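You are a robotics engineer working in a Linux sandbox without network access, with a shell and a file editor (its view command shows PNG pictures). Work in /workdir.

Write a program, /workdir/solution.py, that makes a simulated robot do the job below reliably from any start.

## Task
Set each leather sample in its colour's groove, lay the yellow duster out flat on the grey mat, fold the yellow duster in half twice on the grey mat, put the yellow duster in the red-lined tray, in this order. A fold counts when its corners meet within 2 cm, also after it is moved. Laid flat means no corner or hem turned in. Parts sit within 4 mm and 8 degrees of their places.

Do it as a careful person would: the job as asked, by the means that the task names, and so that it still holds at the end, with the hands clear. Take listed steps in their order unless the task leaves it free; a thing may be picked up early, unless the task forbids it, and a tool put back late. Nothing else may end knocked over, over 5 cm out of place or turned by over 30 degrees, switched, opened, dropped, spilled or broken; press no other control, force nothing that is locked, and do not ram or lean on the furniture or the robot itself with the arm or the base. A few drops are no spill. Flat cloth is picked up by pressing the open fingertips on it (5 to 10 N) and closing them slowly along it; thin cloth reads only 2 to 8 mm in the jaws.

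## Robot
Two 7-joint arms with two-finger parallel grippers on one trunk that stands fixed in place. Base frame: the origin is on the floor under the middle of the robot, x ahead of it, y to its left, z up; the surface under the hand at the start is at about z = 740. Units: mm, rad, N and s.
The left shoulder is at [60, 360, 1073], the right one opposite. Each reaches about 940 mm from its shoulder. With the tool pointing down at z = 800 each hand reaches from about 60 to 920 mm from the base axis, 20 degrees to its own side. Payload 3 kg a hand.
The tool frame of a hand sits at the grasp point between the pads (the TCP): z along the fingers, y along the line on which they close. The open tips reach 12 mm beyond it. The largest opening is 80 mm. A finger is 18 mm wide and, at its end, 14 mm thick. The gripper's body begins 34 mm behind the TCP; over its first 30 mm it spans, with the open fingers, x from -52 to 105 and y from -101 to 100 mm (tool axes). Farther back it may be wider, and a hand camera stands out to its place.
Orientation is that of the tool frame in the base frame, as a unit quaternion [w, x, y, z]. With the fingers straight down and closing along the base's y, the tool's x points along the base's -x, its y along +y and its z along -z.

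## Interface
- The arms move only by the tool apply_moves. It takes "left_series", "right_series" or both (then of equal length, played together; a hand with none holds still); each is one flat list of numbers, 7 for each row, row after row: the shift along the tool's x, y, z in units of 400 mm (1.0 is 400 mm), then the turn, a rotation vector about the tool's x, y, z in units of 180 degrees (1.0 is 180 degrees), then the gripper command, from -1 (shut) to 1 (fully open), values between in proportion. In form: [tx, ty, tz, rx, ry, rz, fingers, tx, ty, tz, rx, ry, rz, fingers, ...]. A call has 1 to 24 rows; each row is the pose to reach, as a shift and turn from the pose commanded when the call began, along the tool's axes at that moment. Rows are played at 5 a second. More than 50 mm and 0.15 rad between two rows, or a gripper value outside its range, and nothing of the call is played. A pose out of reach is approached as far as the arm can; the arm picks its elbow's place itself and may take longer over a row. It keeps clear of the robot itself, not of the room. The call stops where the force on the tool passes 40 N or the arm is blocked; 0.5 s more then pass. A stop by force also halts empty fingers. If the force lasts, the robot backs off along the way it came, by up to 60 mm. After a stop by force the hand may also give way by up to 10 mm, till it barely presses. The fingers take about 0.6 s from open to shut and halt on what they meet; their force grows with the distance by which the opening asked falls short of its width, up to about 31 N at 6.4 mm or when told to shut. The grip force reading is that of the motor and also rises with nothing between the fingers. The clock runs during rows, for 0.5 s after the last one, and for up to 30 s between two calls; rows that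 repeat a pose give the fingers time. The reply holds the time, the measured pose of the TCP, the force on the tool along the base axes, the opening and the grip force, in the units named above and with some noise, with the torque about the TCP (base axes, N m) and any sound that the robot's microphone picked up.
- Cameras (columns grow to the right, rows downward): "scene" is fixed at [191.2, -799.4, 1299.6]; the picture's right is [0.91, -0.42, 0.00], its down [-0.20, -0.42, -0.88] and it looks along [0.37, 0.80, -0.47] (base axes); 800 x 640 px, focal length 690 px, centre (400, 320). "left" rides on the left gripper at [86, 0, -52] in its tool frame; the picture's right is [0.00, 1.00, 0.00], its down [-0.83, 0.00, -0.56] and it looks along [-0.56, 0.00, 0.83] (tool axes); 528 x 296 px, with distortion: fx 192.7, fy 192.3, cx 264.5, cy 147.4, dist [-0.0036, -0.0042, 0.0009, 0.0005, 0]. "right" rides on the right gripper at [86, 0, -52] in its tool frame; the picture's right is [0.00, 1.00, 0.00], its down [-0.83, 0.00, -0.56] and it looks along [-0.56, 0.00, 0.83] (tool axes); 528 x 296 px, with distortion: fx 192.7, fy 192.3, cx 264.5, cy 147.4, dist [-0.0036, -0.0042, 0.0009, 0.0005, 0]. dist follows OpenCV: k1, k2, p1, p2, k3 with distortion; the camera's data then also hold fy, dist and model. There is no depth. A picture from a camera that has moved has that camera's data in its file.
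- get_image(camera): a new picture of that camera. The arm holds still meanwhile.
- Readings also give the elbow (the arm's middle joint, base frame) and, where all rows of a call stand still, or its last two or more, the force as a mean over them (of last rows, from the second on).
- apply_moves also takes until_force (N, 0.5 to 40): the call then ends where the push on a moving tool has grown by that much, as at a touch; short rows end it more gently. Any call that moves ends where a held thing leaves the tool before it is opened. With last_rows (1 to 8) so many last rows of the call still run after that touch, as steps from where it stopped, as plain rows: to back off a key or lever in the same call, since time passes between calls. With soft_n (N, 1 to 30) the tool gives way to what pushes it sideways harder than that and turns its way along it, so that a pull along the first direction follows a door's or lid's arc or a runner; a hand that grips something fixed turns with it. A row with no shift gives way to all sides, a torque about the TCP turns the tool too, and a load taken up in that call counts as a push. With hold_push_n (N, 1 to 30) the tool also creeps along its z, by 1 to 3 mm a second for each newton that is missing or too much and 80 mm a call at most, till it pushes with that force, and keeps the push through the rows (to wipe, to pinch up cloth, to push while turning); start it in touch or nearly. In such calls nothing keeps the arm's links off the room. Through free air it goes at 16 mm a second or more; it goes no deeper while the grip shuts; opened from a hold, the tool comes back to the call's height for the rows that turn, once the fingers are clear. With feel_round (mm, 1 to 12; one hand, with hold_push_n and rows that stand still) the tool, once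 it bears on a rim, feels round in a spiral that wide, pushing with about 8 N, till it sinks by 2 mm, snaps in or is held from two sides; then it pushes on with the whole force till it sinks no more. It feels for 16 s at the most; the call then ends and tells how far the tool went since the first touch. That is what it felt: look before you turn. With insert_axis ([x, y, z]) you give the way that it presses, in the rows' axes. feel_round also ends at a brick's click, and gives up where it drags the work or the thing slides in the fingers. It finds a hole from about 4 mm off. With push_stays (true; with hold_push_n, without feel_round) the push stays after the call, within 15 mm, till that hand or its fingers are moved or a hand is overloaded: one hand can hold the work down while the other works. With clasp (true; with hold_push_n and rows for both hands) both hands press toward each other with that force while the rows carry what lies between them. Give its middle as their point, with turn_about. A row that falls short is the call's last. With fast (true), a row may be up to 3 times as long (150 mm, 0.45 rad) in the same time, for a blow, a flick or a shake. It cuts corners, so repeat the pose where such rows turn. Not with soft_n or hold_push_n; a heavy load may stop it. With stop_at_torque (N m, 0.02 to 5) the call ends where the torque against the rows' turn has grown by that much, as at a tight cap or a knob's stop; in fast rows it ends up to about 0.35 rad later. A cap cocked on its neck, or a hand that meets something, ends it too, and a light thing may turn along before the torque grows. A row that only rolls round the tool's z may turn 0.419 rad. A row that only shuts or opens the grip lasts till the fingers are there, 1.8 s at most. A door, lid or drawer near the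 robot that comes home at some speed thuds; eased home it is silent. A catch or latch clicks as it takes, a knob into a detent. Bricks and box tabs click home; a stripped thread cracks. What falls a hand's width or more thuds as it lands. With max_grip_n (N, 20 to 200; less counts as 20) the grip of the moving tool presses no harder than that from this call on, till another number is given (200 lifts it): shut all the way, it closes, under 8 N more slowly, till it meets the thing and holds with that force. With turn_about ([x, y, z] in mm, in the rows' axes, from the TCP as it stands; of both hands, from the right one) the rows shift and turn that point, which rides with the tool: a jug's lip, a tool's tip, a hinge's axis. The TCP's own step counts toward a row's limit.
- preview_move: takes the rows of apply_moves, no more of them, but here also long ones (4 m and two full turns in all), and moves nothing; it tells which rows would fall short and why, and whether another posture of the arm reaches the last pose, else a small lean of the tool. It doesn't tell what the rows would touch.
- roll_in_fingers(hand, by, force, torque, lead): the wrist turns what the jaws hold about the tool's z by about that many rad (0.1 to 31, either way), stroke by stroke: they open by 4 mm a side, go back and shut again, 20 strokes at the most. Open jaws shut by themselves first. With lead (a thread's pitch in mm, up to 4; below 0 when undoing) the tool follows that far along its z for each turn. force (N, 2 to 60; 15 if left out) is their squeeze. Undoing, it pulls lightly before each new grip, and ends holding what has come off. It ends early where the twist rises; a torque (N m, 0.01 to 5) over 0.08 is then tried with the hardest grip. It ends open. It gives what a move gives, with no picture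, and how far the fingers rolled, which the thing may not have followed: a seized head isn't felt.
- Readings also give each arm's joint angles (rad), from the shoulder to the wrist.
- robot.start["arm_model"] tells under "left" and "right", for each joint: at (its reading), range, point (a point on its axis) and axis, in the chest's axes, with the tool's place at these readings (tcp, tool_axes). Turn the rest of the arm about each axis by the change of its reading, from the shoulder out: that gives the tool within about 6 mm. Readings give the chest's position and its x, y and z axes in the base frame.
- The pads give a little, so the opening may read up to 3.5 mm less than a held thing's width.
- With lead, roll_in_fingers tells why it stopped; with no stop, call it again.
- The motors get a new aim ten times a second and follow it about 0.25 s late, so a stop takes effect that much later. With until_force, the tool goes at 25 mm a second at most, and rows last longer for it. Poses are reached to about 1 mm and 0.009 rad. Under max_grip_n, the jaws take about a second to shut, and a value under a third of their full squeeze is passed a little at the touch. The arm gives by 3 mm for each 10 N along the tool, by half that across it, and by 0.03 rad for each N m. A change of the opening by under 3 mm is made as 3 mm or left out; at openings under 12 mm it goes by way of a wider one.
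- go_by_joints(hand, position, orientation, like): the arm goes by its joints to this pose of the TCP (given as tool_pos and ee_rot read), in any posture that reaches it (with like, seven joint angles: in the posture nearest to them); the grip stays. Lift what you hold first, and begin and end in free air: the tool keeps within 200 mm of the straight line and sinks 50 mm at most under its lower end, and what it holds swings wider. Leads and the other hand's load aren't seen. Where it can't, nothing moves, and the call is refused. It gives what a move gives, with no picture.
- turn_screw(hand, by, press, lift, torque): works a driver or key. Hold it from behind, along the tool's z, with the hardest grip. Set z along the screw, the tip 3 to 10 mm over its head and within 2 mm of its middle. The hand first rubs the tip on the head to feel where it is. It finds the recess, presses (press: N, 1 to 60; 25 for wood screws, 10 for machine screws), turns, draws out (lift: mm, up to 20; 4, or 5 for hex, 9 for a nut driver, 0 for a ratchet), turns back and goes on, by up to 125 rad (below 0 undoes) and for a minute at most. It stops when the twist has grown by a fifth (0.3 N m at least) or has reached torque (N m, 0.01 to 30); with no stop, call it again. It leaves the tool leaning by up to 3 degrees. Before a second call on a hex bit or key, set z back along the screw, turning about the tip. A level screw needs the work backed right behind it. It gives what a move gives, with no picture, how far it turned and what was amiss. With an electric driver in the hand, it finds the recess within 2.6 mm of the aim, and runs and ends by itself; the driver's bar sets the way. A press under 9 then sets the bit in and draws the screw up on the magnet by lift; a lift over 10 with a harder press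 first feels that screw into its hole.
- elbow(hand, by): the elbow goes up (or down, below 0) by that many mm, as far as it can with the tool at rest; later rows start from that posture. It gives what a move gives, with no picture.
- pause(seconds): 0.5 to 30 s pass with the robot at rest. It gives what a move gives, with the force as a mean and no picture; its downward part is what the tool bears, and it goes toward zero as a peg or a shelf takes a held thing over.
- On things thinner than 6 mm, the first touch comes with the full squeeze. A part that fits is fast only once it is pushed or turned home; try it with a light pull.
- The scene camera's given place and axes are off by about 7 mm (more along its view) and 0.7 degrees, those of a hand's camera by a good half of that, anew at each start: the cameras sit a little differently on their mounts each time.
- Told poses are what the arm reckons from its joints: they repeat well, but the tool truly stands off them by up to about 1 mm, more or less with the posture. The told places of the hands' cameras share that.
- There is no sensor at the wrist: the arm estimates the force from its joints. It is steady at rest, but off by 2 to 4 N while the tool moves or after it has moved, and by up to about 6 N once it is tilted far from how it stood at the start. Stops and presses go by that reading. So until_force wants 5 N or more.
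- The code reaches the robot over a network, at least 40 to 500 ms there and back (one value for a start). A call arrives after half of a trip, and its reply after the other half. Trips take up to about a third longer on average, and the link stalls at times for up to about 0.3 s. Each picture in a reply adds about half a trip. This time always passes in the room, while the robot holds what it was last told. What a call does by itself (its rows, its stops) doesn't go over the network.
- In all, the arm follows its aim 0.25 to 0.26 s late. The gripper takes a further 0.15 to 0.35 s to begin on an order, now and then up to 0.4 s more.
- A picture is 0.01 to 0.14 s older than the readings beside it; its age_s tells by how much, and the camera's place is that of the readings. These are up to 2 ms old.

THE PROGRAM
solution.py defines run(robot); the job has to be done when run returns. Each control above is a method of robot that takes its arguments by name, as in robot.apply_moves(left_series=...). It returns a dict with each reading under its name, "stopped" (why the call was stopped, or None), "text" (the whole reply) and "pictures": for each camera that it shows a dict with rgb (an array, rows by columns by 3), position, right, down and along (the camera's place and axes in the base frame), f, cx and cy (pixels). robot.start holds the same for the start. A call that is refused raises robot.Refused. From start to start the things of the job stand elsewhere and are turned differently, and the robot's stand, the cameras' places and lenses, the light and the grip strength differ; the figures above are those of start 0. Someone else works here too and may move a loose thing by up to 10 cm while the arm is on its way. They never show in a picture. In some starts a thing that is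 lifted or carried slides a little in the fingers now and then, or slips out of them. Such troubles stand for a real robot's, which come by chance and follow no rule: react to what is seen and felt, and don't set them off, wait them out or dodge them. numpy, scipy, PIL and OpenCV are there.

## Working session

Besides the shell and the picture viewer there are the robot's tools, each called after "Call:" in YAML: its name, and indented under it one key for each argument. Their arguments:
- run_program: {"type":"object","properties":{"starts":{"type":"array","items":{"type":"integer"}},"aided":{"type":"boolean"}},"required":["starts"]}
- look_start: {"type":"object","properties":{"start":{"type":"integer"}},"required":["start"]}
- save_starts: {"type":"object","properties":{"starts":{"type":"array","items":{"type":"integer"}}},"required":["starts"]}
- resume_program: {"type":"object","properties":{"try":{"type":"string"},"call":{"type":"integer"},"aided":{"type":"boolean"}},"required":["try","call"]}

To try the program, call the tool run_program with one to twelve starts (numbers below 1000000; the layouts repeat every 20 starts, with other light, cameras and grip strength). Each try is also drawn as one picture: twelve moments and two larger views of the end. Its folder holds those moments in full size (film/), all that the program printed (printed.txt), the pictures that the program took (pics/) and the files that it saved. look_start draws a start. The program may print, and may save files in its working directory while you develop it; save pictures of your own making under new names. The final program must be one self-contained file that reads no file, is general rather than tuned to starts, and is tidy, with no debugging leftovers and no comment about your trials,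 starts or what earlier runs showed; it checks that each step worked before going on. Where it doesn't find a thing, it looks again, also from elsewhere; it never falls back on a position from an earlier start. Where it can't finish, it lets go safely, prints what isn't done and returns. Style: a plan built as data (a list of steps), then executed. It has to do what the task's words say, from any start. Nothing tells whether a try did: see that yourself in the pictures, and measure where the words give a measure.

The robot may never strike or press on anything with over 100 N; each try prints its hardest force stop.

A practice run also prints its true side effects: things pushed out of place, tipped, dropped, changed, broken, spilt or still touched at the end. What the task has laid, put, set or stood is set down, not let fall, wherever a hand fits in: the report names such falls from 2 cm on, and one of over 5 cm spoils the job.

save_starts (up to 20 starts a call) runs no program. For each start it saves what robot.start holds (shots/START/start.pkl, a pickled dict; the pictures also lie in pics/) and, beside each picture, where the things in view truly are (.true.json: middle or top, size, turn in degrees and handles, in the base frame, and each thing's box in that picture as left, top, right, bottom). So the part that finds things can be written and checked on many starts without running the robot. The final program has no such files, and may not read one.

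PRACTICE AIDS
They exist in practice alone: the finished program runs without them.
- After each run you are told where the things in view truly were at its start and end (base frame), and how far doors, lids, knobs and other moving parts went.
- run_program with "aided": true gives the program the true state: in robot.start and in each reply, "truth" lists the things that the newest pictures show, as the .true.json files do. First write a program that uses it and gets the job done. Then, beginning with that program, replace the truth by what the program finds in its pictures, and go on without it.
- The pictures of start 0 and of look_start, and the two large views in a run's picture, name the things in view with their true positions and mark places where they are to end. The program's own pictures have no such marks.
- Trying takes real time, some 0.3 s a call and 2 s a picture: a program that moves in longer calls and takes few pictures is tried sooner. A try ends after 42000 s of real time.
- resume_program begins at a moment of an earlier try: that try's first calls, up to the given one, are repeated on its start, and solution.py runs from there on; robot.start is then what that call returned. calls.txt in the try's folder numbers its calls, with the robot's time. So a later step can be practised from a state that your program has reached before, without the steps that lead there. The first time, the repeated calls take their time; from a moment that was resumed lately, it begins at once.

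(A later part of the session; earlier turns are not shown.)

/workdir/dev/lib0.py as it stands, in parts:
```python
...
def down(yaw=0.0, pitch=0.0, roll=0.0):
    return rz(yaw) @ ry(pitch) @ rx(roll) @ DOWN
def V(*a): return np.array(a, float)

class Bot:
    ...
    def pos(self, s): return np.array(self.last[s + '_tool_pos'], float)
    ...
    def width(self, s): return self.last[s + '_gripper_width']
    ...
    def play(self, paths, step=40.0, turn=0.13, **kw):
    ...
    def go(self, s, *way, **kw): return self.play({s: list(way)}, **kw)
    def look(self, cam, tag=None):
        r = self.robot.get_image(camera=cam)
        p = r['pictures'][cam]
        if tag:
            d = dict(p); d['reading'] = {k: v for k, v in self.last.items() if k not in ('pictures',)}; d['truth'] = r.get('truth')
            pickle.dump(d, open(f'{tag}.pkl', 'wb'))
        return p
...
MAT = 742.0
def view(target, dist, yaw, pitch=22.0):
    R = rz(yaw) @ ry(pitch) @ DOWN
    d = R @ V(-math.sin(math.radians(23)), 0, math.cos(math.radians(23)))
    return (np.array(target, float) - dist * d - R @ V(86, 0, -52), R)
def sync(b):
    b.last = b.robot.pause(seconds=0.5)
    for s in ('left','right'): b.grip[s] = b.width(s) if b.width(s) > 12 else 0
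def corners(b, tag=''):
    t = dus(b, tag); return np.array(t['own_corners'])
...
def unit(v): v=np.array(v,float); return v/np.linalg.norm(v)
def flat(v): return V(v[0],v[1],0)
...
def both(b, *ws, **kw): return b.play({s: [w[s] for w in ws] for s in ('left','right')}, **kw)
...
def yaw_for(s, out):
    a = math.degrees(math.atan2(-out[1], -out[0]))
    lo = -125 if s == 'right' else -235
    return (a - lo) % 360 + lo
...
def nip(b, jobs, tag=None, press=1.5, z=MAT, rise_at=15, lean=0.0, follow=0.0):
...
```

View /workdir/v/t.png

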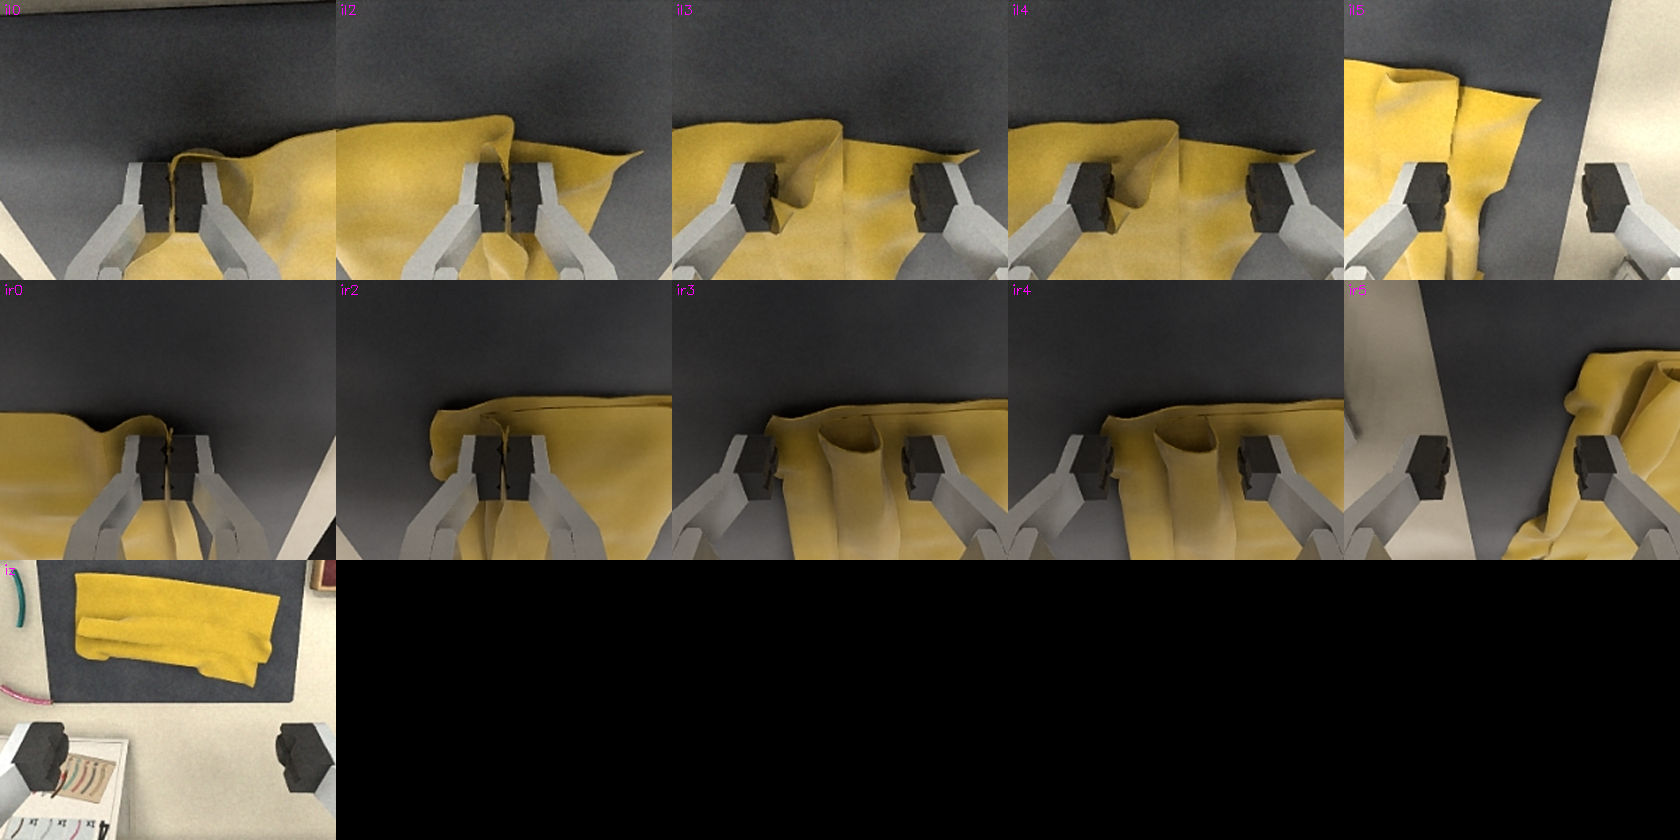

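```bash
cd /workdir; ls; ls dev; cat dev/lib0.py; cat dev/e12.py; cat dev/cam.py; cat dev/build.sh
```

```text
__pycache__
dev
pics
runs
shots
solution.py
start0
v
build.sh
cam.py
e1.py
e10.py
e11.py
e12.py
e2.py
e3.py
e4.py
e5.py
e6.py
e7.py
e8.py
e9.py
lib0.py
import math, pickle, time, traceback
import cv2
import numpy as np
from scipy.spatial.transform import Rotation as Rot

DOWN = np.diag([-1.0, 1.0, -1.0])
def rz(a): return Rot.from_rotvec([0, 0, math.radians(a)]).as_matrix()
def ry(a): return Rot.from_rotvec([0, math.radians(a), 0]).as_matrix()
def rx(a): return Rot.from_rotvec([math.radians(a), 0, 0]).as_matrix()
def down(yaw=0.0, pitch=0.0, roll=0.0):
    return rz(yaw) @ ry(pitch) @ rx(roll) @ DOWN
def V(*a): return np.array(a, float)

class Bot:
    def __init__(self, robot):
        self.robot = robot
        self.last = robot.start
        self.grip = {s: (robot.start[s + '_gripper_width'] if robot.start[s+'_gripper_width']>12 else 0) for s in ('left', 'right')}
        self.n = 0
        self.verbose = True
    def pos(self, s): return np.array(self.last[s + '_tool_pos'], float)
    def rot(self, s):
        w, x, y, z = self.last[s + '_ee_rot']
        return Rot.from_quat([x, y, z, w]).as_matrix()
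    def width(self, s): return self.last[s + '_gripper_width']
    def force(self, s): return np.array(self.last[s + '_ft_force'])
    def show(self, tag=''):
        r = self.last
        print(tag, 't', r['time_s'], 'stop', r['stopped'], *[f"\n   {s} {r[s+'_tool_pos']} q {r[s+'_ee_rot']} F {r[s+'_ft_force']} w {r[s+'_gripper_width']} g {r[s+'_grasp_force']} j {r[s+'_joint angles']}" for s in ('left', 'right')])
    def dense(self, paths, step, turn):
        n = max(len(p) for p in paths.values())
        cur = {s: (self.pos(s), self.rot(s), self.grip[s]) for s in paths}
        out = {s: [] for s in paths}
        for i in range(n):
            nxt = {}
            k = 1
            for s, p in paths.items():
                w = list(p[min(i, len(p) - 1)]) + [None] * 3
                nxt[s] = tuple(c if x is None else (np.array(x, float) if j < 2 else x) for j, (x, c) in enumerate(zip(w[:3], cur[s])))
                a = Rot.from_matrix(cur[s][1].T @ nxt[s][1]).magnitude()
                k = max(k, math.ceil(np.linalg.norm(nxt[s][0] - cur[s][0]) / step), math.ceil(a / turn))
            for s in paths:
                rv = Rot.from_matrix(cur[s][1].T @ nxt[s][1]).as_rotvec()
                for j in range(1, k + 1):
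                    f = j / k
                    out[s].append((cur[s][0] + f * (nxt[s][0] - cur[s][0]), cur[s][1] @ Rot.from_rotvec(f * rv).as_matrix(), cur[s][2] + f * (nxt[s][2] - cur[s][2])))
            cur = nxt
        return out
    def rows(self, s, poses):
        p0, r0 = self.pos(s), self.rot(s)
        out = []
        for p, r, g in poses:
            out += list(r0.T @ (p - p0) / 400) + list(Rot.from_matrix(r0.T @ r).as_rotvec() / math.pi) + [float(np.clip(g / 40 - 1, -1, 1))]
        return [float(x) for x in out]
    def play(self, paths, step=40.0, turn=0.13, **kw):
        d = self.dense(paths, step, turn)
        n = len(next(iter(d.values())))
        per = math.ceil(n / math.ceil(n / (24 if turn<0.125 else 22)))
        for i in range(0, n, per):
            args = {s + '_series': self.rows(s, d[s][i:i + per]) for s in d}
            self.last = self.robot.apply_moves(**args, **kw)
            for s in d: self.grip[s] = d[s][i:i + per][-1][2]
            if self.last['stopped']:
                if 'as much as was asked' not in self.last['stopped']: print('STOPPED', self.last['time_s'], [f.name+':'+str(f.lineno) for f in traceback.extract_stack()[-4:-1]], self.last['stopped'][:90])
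                return False
        return True
    def go(self, s, *way, **kw): return self.play({s: list(way)}, **kw)
    def look(self, cam, tag=None):
        r = self.robot.get_image(camera=cam)
        p = r['pictures'][cam]
        if tag:
            d = dict(p); d['reading'] = {k: v for k, v in self.last.items() if k not in ('pictures',)}; d['truth'] = r.get('truth')
            pickle.dump(d, open(f'{tag}.pkl', 'wb'))
        return p
    def truth(self, name, r=None):
        t = (r or self.last).get('truth') or []
        for x in t:
            if x['name'] == name: return x
def aim(zdir, xdir):
    z = np.array(zdir, float); z /= np.linalg.norm(z)
    x = np.array(xdir, float); x -= z * (x @ z); x /= np.linalg.norm(x)
    return np.array([x, np.cross(z, x), z]).T
def dus(b, tag=''):
    t = b.truth('yellow duster')
    print(tag, 'T', t and (t['own_corners'], t['lies_open'], t['top_z']))
    return t
MAT = 742.0
def view(target, dist, yaw, pitch=22.0):
    R = rz(yaw) @ ry(pitch) @ DOWN
    d = R @ V(-math.sin(math.radians(23)), 0, math.cos(math.radians(23)))
    return (np.array(target, float) - dist * d - R @ V(86, 0, -52), R)
def sync(b):
    b.last = b.robot.pause(seconds=0.5)
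    for s in ('left','right'): b.grip[s] = b.width(s) if b.width(s) > 12 else 0
def corners(b, tag=''):
    t = dus(b, tag); return np.array(t['own_corners'])
def shut(b, sides, n=8, push=7, to=0):
    paths = {}
    for s in sides:
        p, R, g = b.pos(s), b.rot(s), b.grip[s]
        paths[s] = [(p + V(0, 0, -0.15 * (i % 2)), R, g + (to - g) * min(1, (i + 1) / n)) for i in range(n + 3)]
    b.play(paths, hold_push_n=push)
def pinch(b, targets, opening=40, z=MAT):
    b.play({s: [(V(p[0], p[1], z + 70), R, opening), (V(p[0], p[1], z + 19),)] for s, (p, R) in targets.items()})
    for s, (p, R) in targets.items():
        b.go(s, (V(p[0], p[1], z + 5), R), until_force=5, step=5)
    shut(b, list(targets)); b.show('pinched')
def shut(b, sides, n=2, push=7, to=0):
    paths = {}
    for s in sides:
        p, R, g = b.pos(s), b.rot(s), b.grip[s]
        paths[s] = [(p, R, g + (to - g) * min(1, (i + 1) / n)) for i in range(n)]
    b.play(paths, hold_push_n=push)
def unit(v): v=np.array(v,float); return v/np.linalg.norm(v)
def flat(v): return V(v[0],v[1],0)
def show2(b, tag=''):
    r=b.last; print(tag, r['time_s'], *[(r[s+'_tool_pos'], r[s+'_gripper_width'], r[s+'_grasp_force'], r[s+'_ft_force']) for s in ('left','right')])
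def pinch(b, targets, opening=40, z=MAT):
    b.play({s: [(V(p[0], p[1], z + 70), R, opening), (V(p[0], p[1], z + 15),)] for s, (p, R) in targets.items()})
    shut(b, list(targets)); show2(b, 'pinched')
def edge_pinch(b, Pr, Pl, inner, a=20, d=20, opening=30):
    e = unit(flat(Pl-Pr)); n = V(-e[1], e[0], 0); n *= np.sign(n@(inner-Pr))
    phi = math.degrees(math.atan2(-e[0], e[1]))
    pinch(b, {'right': (Pr+a*e+d*n, down(90+phi)), 'left': (Pl-a*e+d*n, down(-90+phi))}, opening)
    return e, n
def pair(x, y, z, D, g=None, pitch=0):
    return {'left': (V(x, y+D/2, z), ry(pitch)@down(-90), g), 'right': (V(x, y-D/2, z), ry(pitch)@down(90), g)}
def both(b, *ws, **kw): return b.play({s: [w[s] for w in ws] for s in ('left','right')}, **kw)
def overview(b, tag):
    b.play({'left':[(b.pos('left')+V(0,0,70),),view((520,60,MAT),400,0)+(80,)], 'right':[(b.pos('right')+V(0,0,70),),(V(480,-330,950),None,80)]})
    b.look('left',tag); sync(b); return corners(b, tag)
def pinch(b, targets, opening=40, z=MAT, n=3):
    b.play({s: [(V(p[0], p[1], z + 70), R, opening), (V(p[0], p[1], z + 19),)] for s, (p, R) in targets.items()})
    for s, (p, R) in targets.items():
        f0 = b.force(s)
        b.go(s, (V(p[0], p[1], z + 7), R), until_force=5, step=4); print(s, 'touch', b.pos(s), f0, b.force(s))
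        g = b.grip[s]; p = b.pos(s)
        b.go(s, *[(p, R, x) for x in [g] + list(np.linspace(g, 0, n + 1)[1:])], hold_push_n=7); print(s, 'shut', b.last['time_s'], b.pos(s), b.force(s), b.width(s), b.last[s+'_grasp_force'])
def yaw_for(s, out):
    a = math.degrees(math.atan2(-out[1], -out[0]))
    lo = -125 if s == 'right' else -235
    return (a - lo) % 360 + lo
def scoop(b, jobs, tag=None, gap=12, press=1.2, z=MAT):
    # jobs: side -> (edge point, inward normal, camera direction, hem length)
    W = {}
    for s, (P, n, out, h) in jobs.items():
        R = down(yaw_for(s, out)); o = h + gap
        W[s] = (flat(P) + n * (h - o / 2), R, o, n)
    b.play({s: [(V(*b.pos(s)[:2], max(b.pos(s)[2], z + 60)),), (p + V(0,0,z+60), R, o), (p + V(0,0,z+19),)] for s, (p, R, o, n) in W.items()})
    for s, (p, R, o, n) in W.items():
        b.go(s, (p + V(0,0,z+7), R), until_force=5, step=4); q = b.pos(s) - V(0,0,press); print(s, 'touch', b.pos(s))
        ws = list(np.arange(o, 0, -4.0)[1:]) + [0, 0]
        rows = [(q + n*(o-w)/2*0.85 + V(0,0,max(0,(14-w)/14*6.5)), R, w) for w in ws]
        if tag:
            k = sum(w >= 13 for w in ws)
            b.go(s, *rows[:k]); b.look(s, tag+s[0]+'0'); b.go(s, *[(r[0]+V(0,0,press*0),)+r[1:] for r in rows[k:]]); b.look(s, tag+s[0]+'1')
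        else: b.go(s, *rows)
        print(s, 'shut', b.pos(s), b.force(s), b.width(s), b.last[s+'_grasp_force'])
def leaned(n, deg):
    # the finger on the -n side goes lower
    return Rot.from_rotvec(np.cross(n, V(0,0,1))*math.radians(deg)).as_matrix()
def scoop(b, jobs, tag=None, gap=10, press=1.5, z=MAT, lean=2.5, rise_at=12):
    W = {}
    for s, (P, n, out, h) in jobs.items():
        R = leaned(n, lean) @ down(yaw_for(s, out)); o = h + gap
        W[s] = (flat(P) + n * (h - o / 2) - flat(R[:,2])*12, R, o, n)
    b.play({s: [(V(*b.pos(s)[:2], max(b.pos(s)[2], z + 50)),), (p + V(0,0,z+50), R, o), (p + V(0,0,z+20),)] for s, (p, R, o, n) in W.items()})
    for s, (p, R, o, n) in W.items():
        b.go(s, (p + V(0,0,z+7), R), until_force=5, step=4); q = b.pos(s) - V(0,0,press); zt=b.pos(s)[2]
        ws = list(np.arange(o, 0, -4.0)[1:]) + [0, 0]
        k = math.tan(math.radians(lean))
        rows = [(q + n*(o-w)/2*0.85 + V(0,0,-(o-w)/2*k + max(0,(rise_at-w)/rise_at*7.5)), R, w) for w in ws]
        b.go(s, *rows)
        if tag: b.look(s, tag+s[0])
        print(tag, s, 'touch', zt, 'shut', b.pos(s), b.force(s), b.width(s), b.last[s+'_grasp_force'])
def nip(b, jobs, tag=None, press=1.5, z=MAT, rise_at=15, lean=0.0, follow=0.0):
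    # jobs: side -> (centre, closing direction, camera direction, opening)
    W = {}
    for s, (P, n, out, o) in jobs.items():
        R = leaned(n, lean) @ down(yaw_for(s, out))
        W[s] = (flat(P), R, o, n)
    b.play({s: [(V(*b.pos(s)[:2], max(b.pos(s)[2], z + 50)),), (p + V(0,0,z+50), R, o), (p + V(0,0,z+21),)] for s, (p, R, o, n) in W.items()})
    for s, (p, R, o, n) in W.items():
        b.go(s, (p + V(0,0,z+7), R), until_force=5, step=4); q = b.pos(s) - V(0,0,press); zt=b.pos(s)[2]
        ws = list(np.arange(o, 0, -4.0)[1:]) + [0, 0]
        rows = [(q + n*(o-w)/2*follow + (R[:,0]*0.6*(-1)**i if not follow else 0) + V(0,0,max(0,(rise_at-w)/rise_at*7)), R, w) for i,w in enumerate(ws)]
        t=b.last['time_s']; b.go(s, *rows)
        if tag: b.look(s, tag+s[0]+'0')
        print(tag, s, 'touch', zt, 'shut %.1f'%(b.last['time_s']-t), b.pos(s), b.force(s), b.width(s), b.last[s+'_grasp_force'])
def run(robot):
    b = Bot(robot); sync(b); t0=time.time()
    b.look('left'); sync(b); c = corners(b)
    e = unit(flat(c[3]-c[2])); n = V(e[1],-e[0],0)
    b.play({'left':[(V(420,260,850),down(-90))], 'right':[(V(420,-200,850),down(90))]})
    nip(b, {'left':(c[3]-16*e+12*n,n,e,44), 'right':(c[2]+16*e+12*n,n,-e,44)}, 'i', follow=0.7)
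    D = np.linalg.norm(b.pos('left')-b.pos('right')); print('D', D)
    x0=(b.pos('left')[0]+b.pos('right')[0])/2; xf=366+140
    r=xf-x0
    arc=[pair(xf-r*math.cos(t),62,760+0.8*r*math.sin(t),D) for t in np.radians([20,45,70,90,110,135,160])]
    both(b,*arc,pair(xf+r-8,62,765,D),step=25); corners(b); b.look('left','il2'); b.look('right','ir2')
    both(b,pair(xf+r-8,62,765,D,50),pair(xf+r-8,62,765,D,50)); corners(b); b.look('left','il3'); b.look('right','ir3')
    b.last=robot.pause(seconds=2); b.look('left','il4'); b.look('right','ir4'); corners(b)
    b.play({'left':[(b.pos('left')+V(0,0,-4),),(b.pos('left')+V(65,0,-4),),(b.pos('left')+V(65,0,40),)], 'right':[(b.pos('right')+V(0,0,10),),(b.pos('right')+V(65,0,10),),(b.pos('right')+V(65,0,40),)]},step=12); corners(b); b.look('left','il5'); b.look('right','ir5')
    overview(b,'iz'); print(time.time()-t0)
import cv2, numpy as np, pickle, math
class Cam:
    def __init__(self, p):
        self.rgb = p['rgb']; self.c = np.array(p['position'], float)
        R = np.array([p['right'], p['down'], p['along']], float)
        u, _, vt = np.linalg.svd(R); self.R = u @ vt
        self.K = np.array([[p['f'], 0, p['cx']], [0, p.get('fy', p['f']), p['cy']], [0, 0, 1]], float)
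        self.dist = np.array(p.get('dist', np.zeros(5)), float)
    def project(self, P):
        P = np.asarray(P, float); v = (P - self.c) @ self.R.T
        z = np.maximum(v[..., 2], 1e-3); x = v[..., 0] / z; y = v[..., 1] / z
        k1, k2, p1, p2, k3 = self.dist
        r2 = np.minimum(x * x + y * y, 3.0); g = 1 + r2 * (k1 + r2 * (k2 + r2 * k3))
        xd = x * g + 2 * p1 * x * y + p2 * (r2 + 2 * x * x); yd = y * g + p1 * (r2 + 2 * y * y) + 2 * p2 * x * y
        return np.stack([self.K[0, 0] * xd + self.K[0, 2], self.K[1, 1] * yd + self.K[1, 2]], -1)
    def rays(self, uv):
        n = cv2.undistortPoints(np.asarray(uv, float).reshape(-1, 1, 2), self.K, self.dist).reshape(-1, 2)
        d = np.c_[n, np.ones(len(n))] @ self.R
        return d / np.linalg.norm(d, axis=1, keepdims=True)
    def onplane(self, uv, z):
        d = self.rays(uv); return self.c + d * ((z - self.c[2]) / d[:, 2:3])
    def ortho(self, centre, yaw, w, h, z, res):
        a = math.radians(yaw); X, Y = np.meshgrid(np.arange(-w / 2, w / 2, res), -np.arange(-h / 2, h / 2, res))
        P = np.stack([centre[0] + X * math.cos(a) - Y * math.sin(a), centre[1] + X * math.sin(a) + Y * math.cos(a), np.full_like(X, z)], -1)
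        uv = self.project(P).astype(np.float32)
        return cv2.remap(self.rgb, uv[..., 0], uv[..., 1], cv2.INTER_CUBIC)
def load(f): return pickle.load(open(f, 'rb'))
def grid(im, res, w, h, step=10):
    im = im.copy()
    for x in np.arange(-200, 201, step):
        c = int(round((x + w / 2) / res)); 
        if 0 <= c < im.shape[1]:
            im[:8, c] = (255, 0, 0); im[::6, c] = (0, 0, 255)
            if x % (2*step) == 0: cv2.putText(im, str(int(x)), (c - 10, 20), 0, 0.4, (255, 0, 0))
        r = int(round((h / 2 - x) / res))
        if 0 <= r < im.shape[0]:
            im[r, :8] = (255, 0, 0); im[r, ::6] = (0, 0, 255)
            if x % (2*step) == 0: cv2.putText(im, str(int(x)), (10, r + 4), 0, 0.4, (255, 0, 0))
    return im
#!/bin/bash
cd /workdir/dev; cat "$@" > ../solution.py; python3 -m py_compile ../solution.py && echo built
```

View /workdir/start0/pics/000_scene.png

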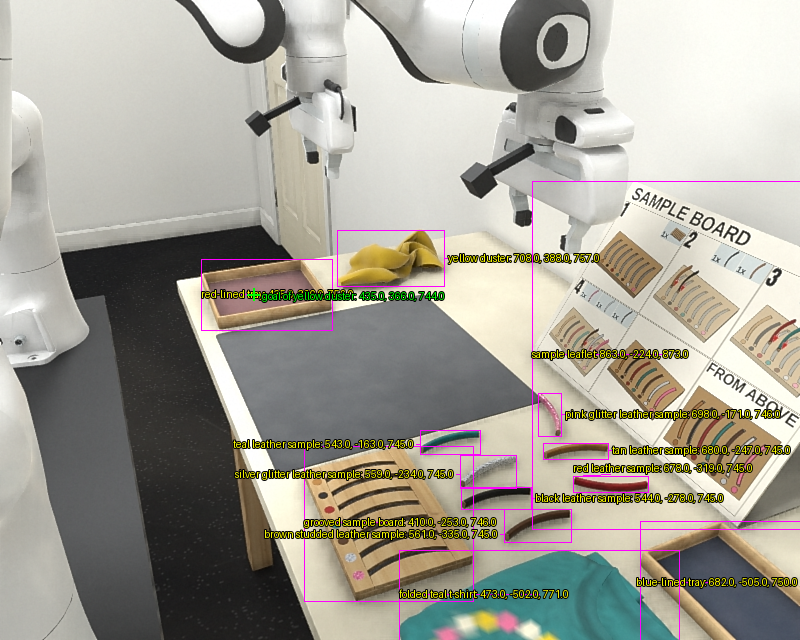

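```bash
cd /workdir; cat v/crop.py; cat v/tile.py; cat > dev/e13.py <<'EOF'
def oview(b, tag):
    b.play({'left':[(b.pos('left')+V(0,0,70),),view((520,60,MAT),330,0)+(80,)], 'right':[(b.pos('right')+V(0,0,70),),(V(480,-330,950),None,80)]})
    b.look('left',tag); sync(b); return corners(b, tag)
def run(robot):
    b = Bot(robot); sync(b); t0=time.time()
    b.look('left'); sync(b); c = corners(b)
    mid = c.mean(0)
    near = sorted(c, key=lambda p:p[0])[:2]; R_, L_ = sorted(near, key=lambda p:p[1])
    e = unit(flat(L_-R_)); n = V(e[1],-e[0],0)
    dr = unit(n+e); dl = unit(n-e)
    b.play({'left':[(V(420,260,850),down(-135))], 'right':[(V(420,-200,850),down(135))]})
    nip(b, {'left':(L_+24*dl,dl,dr,44), 'right':(R_+24*dr,dr,dl,44)}, 'a')
    D=252
    def pr(x,z,g=None,D=D): return {'left':(V(x,60+D/2,z),down(-135),g),'right':(V(x,60-D/2,z),down(135),g)}
    both(b,pr(420,830),pr(520,960),pr(680,1045),step=30); b.look('scene','a_s1'); corners(b)
    both(b,pr(690,1030),pr(440,780),pr(395,764),step=25); b.look('left','al2'); b.look('right','ar2'); corners(b)
    both(b,pr(395,764,30),pr(395,764,60)); b.look('left','al3'); b.look('right','ar3'); corners(b)
    c=oview(b,'az')
    print(time.time()-t0)
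EOF
dev/build.sh lib0.py e13.py
```

```text
import sys,pickle,cv2,numpy as np
from tile import tile
cols=int(sys.argv[1]); ims=[]
for f in sys.argv[2:]:
    im=pickle.load(open(f,'rb'))['rgb'][96:296,144:384]
    im=cv2.resize(im,None,fx=1.4,fy=1.4,interpolation=cv2.INTER_CUBIC)
    cv2.putText(im,f.split('/')[-1][:-4],(4,14),0,0.45,(255,0,255),1); ims.append(im)
tile(ims,cols,'/workdir/v/t.png')
import sys,pickle,cv2,numpy as np
def tile(ims,cols,out,scale=1.0):
    ims=[cv2.resize(i,None,fx=scale,fy=scale,interpolation=cv2.INTER_CUBIC if scale>1 else cv2.INTER_AREA) if scale!=1 else i for i in ims]
    h=max(i.shape[0] for i in ims); w=max(i.shape[1] for i in ims)
    rows=(len(ims)+cols-1)//cols
    W=np.zeros((rows*h,cols*w,3),np.uint8)
    for k,i in enumerate(ims):
        if i.ndim==2: i=np.dstack([i]*3)
        W[k//cols*h:k//cols*h+i.shape[0],k%cols*w:k%cols*w+i.shape[1]]=i
    cv2.imwrite(out,W[...,::-1])
if __name__=='__main__':
    cols=int(sys.argv[1]); sc=float(sys.argv[2]); ims=[]
    for f in sys.argv[3:]:
        im=(pickle.load(open(f,'rb'))['rgb'] if f.endswith('pkl') else cv2.imread(f)[...,::-1]).copy()
        cv2.putText(im,f.split('/')[-1][:-4],(4,14),0,0.45,(255,0,255),1)
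        ims.append(im)
    tile(ims,cols,'/workdir/v/t.png',sc)
built
```

Call:
resume_program:
  try: "009_start0"
  call: 69
  aided: true

```text
start 0: the program ran to its end; ended at 161 s after 22 calls; force stops 0; side effects: none; picture: runs/015_start0/film.png
truly, at the start (base frame, mm): grooved sample board middle [410.0, -253.0, 746.0], turned -92.0 degrees; tan leather sample middle [680.0, -247.0, 745.0], turned -104.0 degrees; black leather sample middle [544.0, -278.0, 745.0], turned -98.0 degrees; red leather sample middle [678.0, -319.0, 745.0], turned 60.0 degrees; teal leather sample middle [543.0, -163.0, 745.0], turned -90.0 degrees; brown studded leather sample middle [561.0, -335.0, 745.0], turned -89.0 degrees; silver glitter leather sample middle [559.0, -234.0, 745.0], turned -80.0 degrees; pink glitter leather sample middle [698.0, -171.0, 746.0], turned 162.0 degrees; yellow duster middle [708.0, 388.0, 757.0], its own corners [[816.0, 420.0, 741.0], [794.0, 338.0, 748.0], [585.0, 387.0, 741.0], [716.0, 471.0, 742.0]], 27% lying open; grey mat top [517.0, 60.0, 742.0], turned 90.0 degrees; cloth tray top [435.0, 366.0, 744.0], turned -92.0 degrees; sample leaflet middle [863.0, -224.0, 873.0], turned -92.0 degrees; red-lined tray middle [435.0, 366.0, 752.0], turned -92.0 degrees; blue-lined tray middle [682.0, -505.0, 750.0], turned -90.0 degrees; folded teal t-shirt middle [473.0, -502.0, 771.0], turned -89.0 degrees
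truly, at the end (base frame, mm): grooved sample board middle [410.0, -253.0, 746.0], turned -92.0 degrees; tan leather sample middle [680.0, -247.0, 745.0], turned -104.0 degrees; black leather sample middle [544.0, -278.0, 745.0], turned -98.0 degrees; red leather sample middle [678.0, -319.0, 745.0], turned 60.0 degrees; teal leather sample middle [543.0, -164.0, 745.0], turned -91.0 degrees; brown studded leather sample middle [561.0, -335.0, 745.0], turned -89.0 degrees; silver glitter leather sample middle [559.0, -234.0, 745.0], turned -80.0 degrees; pink glitter leather sample middle [698.0, -171.0, 746.0], turned 162.0 degrees; yellow duster middle [541.0, 165.0, 753.0], its own corners [[641.0, 263.0, 742.0], [570.0, 50.0, 743.0], [603.0, 187.0, 750.0], [384.0, 174.0, 742.0]], 40% lying open; grey mat top [517.0, 60.0, 742.0], turned 90.0 degrees; cloth tray top [435.0, 366.0, 744.0], turned -92.0 degrees; folded teal t-shirt middle [473.0, -502.0, 771.0], turned -89.0 degrees; folded teal t-shirt middle [476.0, -498.0, 750.0], turned -91.0 degrees; blue-lined tray middle [682.0, -505.0, 750.0], turned -90.0 degrees; sample leaflet middle [863.0, -224.0, 873.0], turned -92.0 degrees; red-lined tray middle [435.0, 366.0, 752.0], turned -92.0 degrees
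 T ([[658.0, 192.0, 745.0], [618.0, -69.0, 743.0], [366.0, -83.0, 743.0], [376.0, 211.0, 743.0]], 0.88, 762.0)
a left touch 755.2 shut 3.0 [392.3 193.3 760.6] [ 0.5 -0.3 -0.2] 2.4 14.5
a right touch 755.4 shut 3.0 [383.5 -67.4 760.7] [-1.3  1.2 -1.8] 0.0 8.4
 T ([[717.0, 253.0, 782.0], [574.0, 48.0, 743.0], [704.0, 170.0, 804.0], [677.0, 190.0, 1026.0]], 0.2, 1042.0)
 T ([[641.0, 262.0, 743.0], [570.0, 50.0, 743.0], [600.0, 186.0, 753.0], [391.0, 189.0, 746.0]], 0.4, 787.0)
 T ([[641.0, 263.0, 742.0], [570.0, 50.0, 743.0], [603.0, 187.0, 750.0], [384.0, 173.0, 747.0]], 0.4, 785.0)
az T ([[641.0, 263.0, 742.0], [570.0, 50.0, 743.0], [603.0, 187.0, 750.0], [384.0, 174.0, 742.0]], 0.4, 785.0)
67.23094868659973
```

```bash
cd /workdir/v; R=../runs/015_start0; python3 crop.py 3 $R/al0.pkl $R/ar0.pkl $R/al2.pkl $R/al3.pkl $R/az.pkl; tail -25 $R/calls.txt | cut -c1-150
```

```text
67 123.7 s apply_moves
68 123.9 s get_image
69 125.1 s pause
70 126.3 s pause
71 126.4 s get_image
72 127.6 s pause
73 132.2 s apply_moves
74 134.2 s apply_moves
75 135.7 s apply_moves
76 138.7 s apply_moves
77 138.9 s get_image
78 140.5 s apply_moves
79 143.5 s apply_moves
80 143.7 s get_image
81 147.7 s apply_moves
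82 147.9 s get_image
83 152.2 s apply_moves
84 152.4 s get_image
85 152.6 s get_image
86 154.3 s apply_moves
87 154.5 s get_image
88 154.7 s get_image
89 159.7 s apply_moves
90 159.8 s get_image
91 161.0 s pause
```

View /workdir/v/t.png

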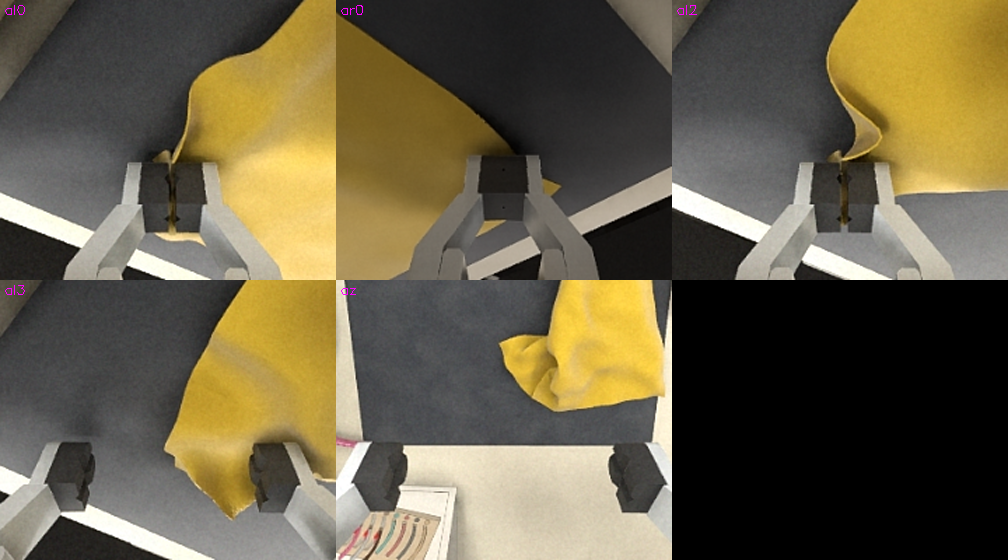

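```bash
cd /workdir; cat >> dev/lib0.py <<'EOF'
def oview(b, tag):
    b.play({'left':[(b.pos('left')+V(0,0,70),),view((520,60,MAT),330,0)+(80,)], 'right':[(b.pos('right')+V(0,0,70),),(V(480,-330,950),None,80)]})
    b.look('left',tag); sync(b); return corners(b, tag)
def nip1(b, s, P, out, o=44, press=1.5, z=MAT, rise_at=15, tag=None, drift=None, rise=7):
    R = down(yaw_for(s, out)); p = flat(P)
    b.go(s, (V(*b.pos(s)[:2], max(b.pos(s)[2], z + 45)),), (p + V(0,0,z+45), R, o), (p + V(0,0,z+21),))
    b.go(s, (p + V(0,0,z+7), R), until_force=5, step=4); q = b.pos(s) - V(0,0,press); zt=b.pos(s)[2]; tq=np.array(b.last[s+'_torque'])@R[:,0]
    ws = list(np.arange(o, 0, -4.0)[1:]) + [0, 0]
    dr = V(0,0,0) if drift is None else drift
    rows = [(q + dr*(o-w)/2 + R[:,0]*0.6*(-1)**i + V(0,0,max(0,(rise_at-w)/rise_at*rise)), R, w) for i,w in enumerate(ws)]
    b.go(s, *rows)
    if tag: b.look(s, tag+s[0]+'0')
    print(tag, s, 'touch', zt, 'tq %.2f'%tq, 'w', b.width(s))
    return b.width(s) > 0.7
def tr(b, tag=''):
    b.look('scene'); sync(b); return corners(b, tag)
EOF
cat > dev/e13.py <<'EOF'
def run(robot):
    b = Bot(robot); sync(b); t0=time.time()
    b.look('left'); sync(b); c = corners(b)
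    e = unit(flat(c[3]-c[2])); n = V(e[1],-e[0],0)
    dr = unit(n+e); dl = unit(n-e)
    b.play({'left':[(V(420,260,850),down(-135))], 'right':[(V(420,-200,850),down(135))]})
    for s,i,d,out in (('left',3,dl,dr),('right',2,dr,dl)):
        for k in range(3):
            if nip1(b,s,c[i]+37*d,out,44,tag='a',drift=0.5*d): break
            b.go(s,(b.pos(s)+V(0,0,30),None,44)); c=tr(b)
    D=np.linalg.norm(b.pos('left')-b.pos('right'))-6; print(D)
    def pr(x,z,g=None,D=D): return {'left':(V(x,60+D/2,z),down(-135),g),'right':(V(x,60-D/2,z),down(135),g)}
    both(b,pr(430,830),pr(520,960),pr(680,1040),step=30); b.look('scene','a_s1'); corners(b)
    both(b,pr(690,1020),pr(450,780),pr(405,764),step=25); b.look('left','al2'); b.look('right','ar2'); corners(b)
    both(b,pr(405,764,30),pr(405,764,60)); b.look('left','al3'); b.look('right','ar3'); corners(b)
    c=oview(b,'az')
    print(time.time()-t0)
EOF
dev/build.sh lib0.py e13.py
```

```text
built
```

Call:
resume_program:
  try: "009_start0"
  call: 69
  aided: true

```text
start 0: the program ran to its end; ended at 159 s after 23 calls; force stops 2, the hardest at 83 N; side effects: none; picture: runs/016_start0/film.png
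truly, at the start (base frame, mm): grooved sample board middle [410.0, -253.0, 746.0], turned -92.0 degrees; tan leather sample middle [680.0, -247.0, 745.0], turned -104.0 degrees; black leather sample middle [544.0, -278.0, 745.0], turned -98.0 degrees; red leather sample middle [678.0, -319.0, 745.0], turned 60.0 degrees; teal leather sample middle [543.0, -163.0, 745.0], turned -90.0 degrees; brown studded leather sample middle [561.0, -335.0, 745.0], turned -89.0 degrees; silver glitter leather sample middle [559.0, -234.0, 745.0], turned -80.0 degrees; pink glitter leather sample middle [698.0, -171.0, 746.0], turned 162.0 degrees; yellow duster middle [708.0, 388.0, 757.0], its own corners [[816.0, 420.0, 741.0], [794.0, 338.0, 748.0], [585.0, 387.0, 741.0], [716.0, 471.0, 742.0]], 27% lying open; grey mat top [517.0, 60.0, 742.0], turned 90.0 degrees; cloth tray top [435.0, 366.0, 744.0], turned -92.0 degrees; sample leaflet middle [863.0, -224.0, 873.0], turned -92.0 degrees; red-lined tray middle [435.0, 366.0, 752.0], turned -92.0 degrees; blue-lined tray middle [682.0, -505.0, 750.0], turned -90.0 degrees; folded teal t-shirt middle [473.0, -502.0, 771.0], turned -89.0 degrees
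truly, at the end (base frame, mm): grooved sample board middle [410.0, -253.0, 746.0], turned -92.0 degrees; tan leather sample middle [680.0, -247.0, 745.0], turned -104.0 degrees; black leather sample middle [544.0, -278.0, 745.0], turned -98.0 degrees; red leather sample middle [678.0, -319.0, 745.0], turned 60.0 degrees; teal leather sample middle [543.0, -164.0, 745.0], turned -91.0 degrees; brown studded leather sample middle [561.0, -335.0, 745.0], turned -89.0 degrees; silver glitter leather sample middle [559.0, -234.0, 745.0], turned -80.0 degrees; pink glitter leather sample middle [698.0, -171.0, 746.0], turned 162.0 degrees; yellow duster middle [510.0, 60.0, 745.0], its own corners [[658.0, 193.0, 745.0], [618.0, -69.0, 743.0], [367.0, -81.0, 743.0], [376.0, 210.0, 743.0]], 88% lying open; grey mat top [517.0, 60.0, 742.0], turned 90.0 degrees; cloth tray top [435.0, 366.0, 744.0], turned -92.0 degrees; folded teal t-shirt middle [473.0, -502.0, 771.0], turned -89.0 degrees; folded teal t-shirt middle [476.0, -498.0, 750.0], turned -91.0 degrees; blue-lined tray middle [682.0, -505.0, 750.0], turned -90.0 degrees; sample leaflet middle [863.0, -224.0, 873.0], turned -92.0 degrees; red-lined tray middle [435.0, 366.0, 752.0], turned -92.0 degrees
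 T ([[658.0, 192.0, 745.0], [618.0, -69.0, 743.0], [366.0, -83.0, 743.0], [376.0, 211.0, 743.0]], 0.88, 762.0)
STOPPED 137.4 ['run:214', 'nip1:200', 'go:67'] stopped in row 5 (left hand): the force on the tool passed its limit at 83 N (the readings
a left touch 755.9 tq 0.18 w 23.4
STOPPED 142.1 ['run:214', 'nip1:200', 'go:67'] stopped in row 2 (right hand): the force on the tool passed its limit at 46 N (the reading
a right touch 755.9 tq 0.07 w 35.7
232.7053832656482
 T ([[658.0, 193.0, 745.0], [618.0, -69.0, 743.0], [367.0, -81.0, 743.0], [376.0, 210.0, 743.0]], 0.88, 762.0)
 T ([[658.0, 193.0, 745.0], [618.0, -69.0, 743.0], [367.0, -81.0, 743.0], [376.0, 210.0, 743.0]], 0.88, 762.0)
 T ([[658.0, 193.0, 745.0], [618.0, -69.0, 743.0], [367.0, -81.0, 743.0], [376.0, 210.0, 743.0]], 0.88, 762.0)
az T ([[658.0, 193.0, 745.0], [618.0, -69.0, 743.0], [367.0, -81.0, 743.0], [376.0, 210.0, 743.0]], 0.88, 762.0)
40.5039849281311
```

```bash
cd /workdir/v; R=../runs/016_start0; python3 crop.py 4 $R/al0.pkl $R/al2.pkl $R/al3.pkl $R/az.pkl $R/ar0.pkl $R/ar2.pkl $R/ar3.pkl; tail -1 $R/calls.txt
```

```text
92 158.9 s pause
```

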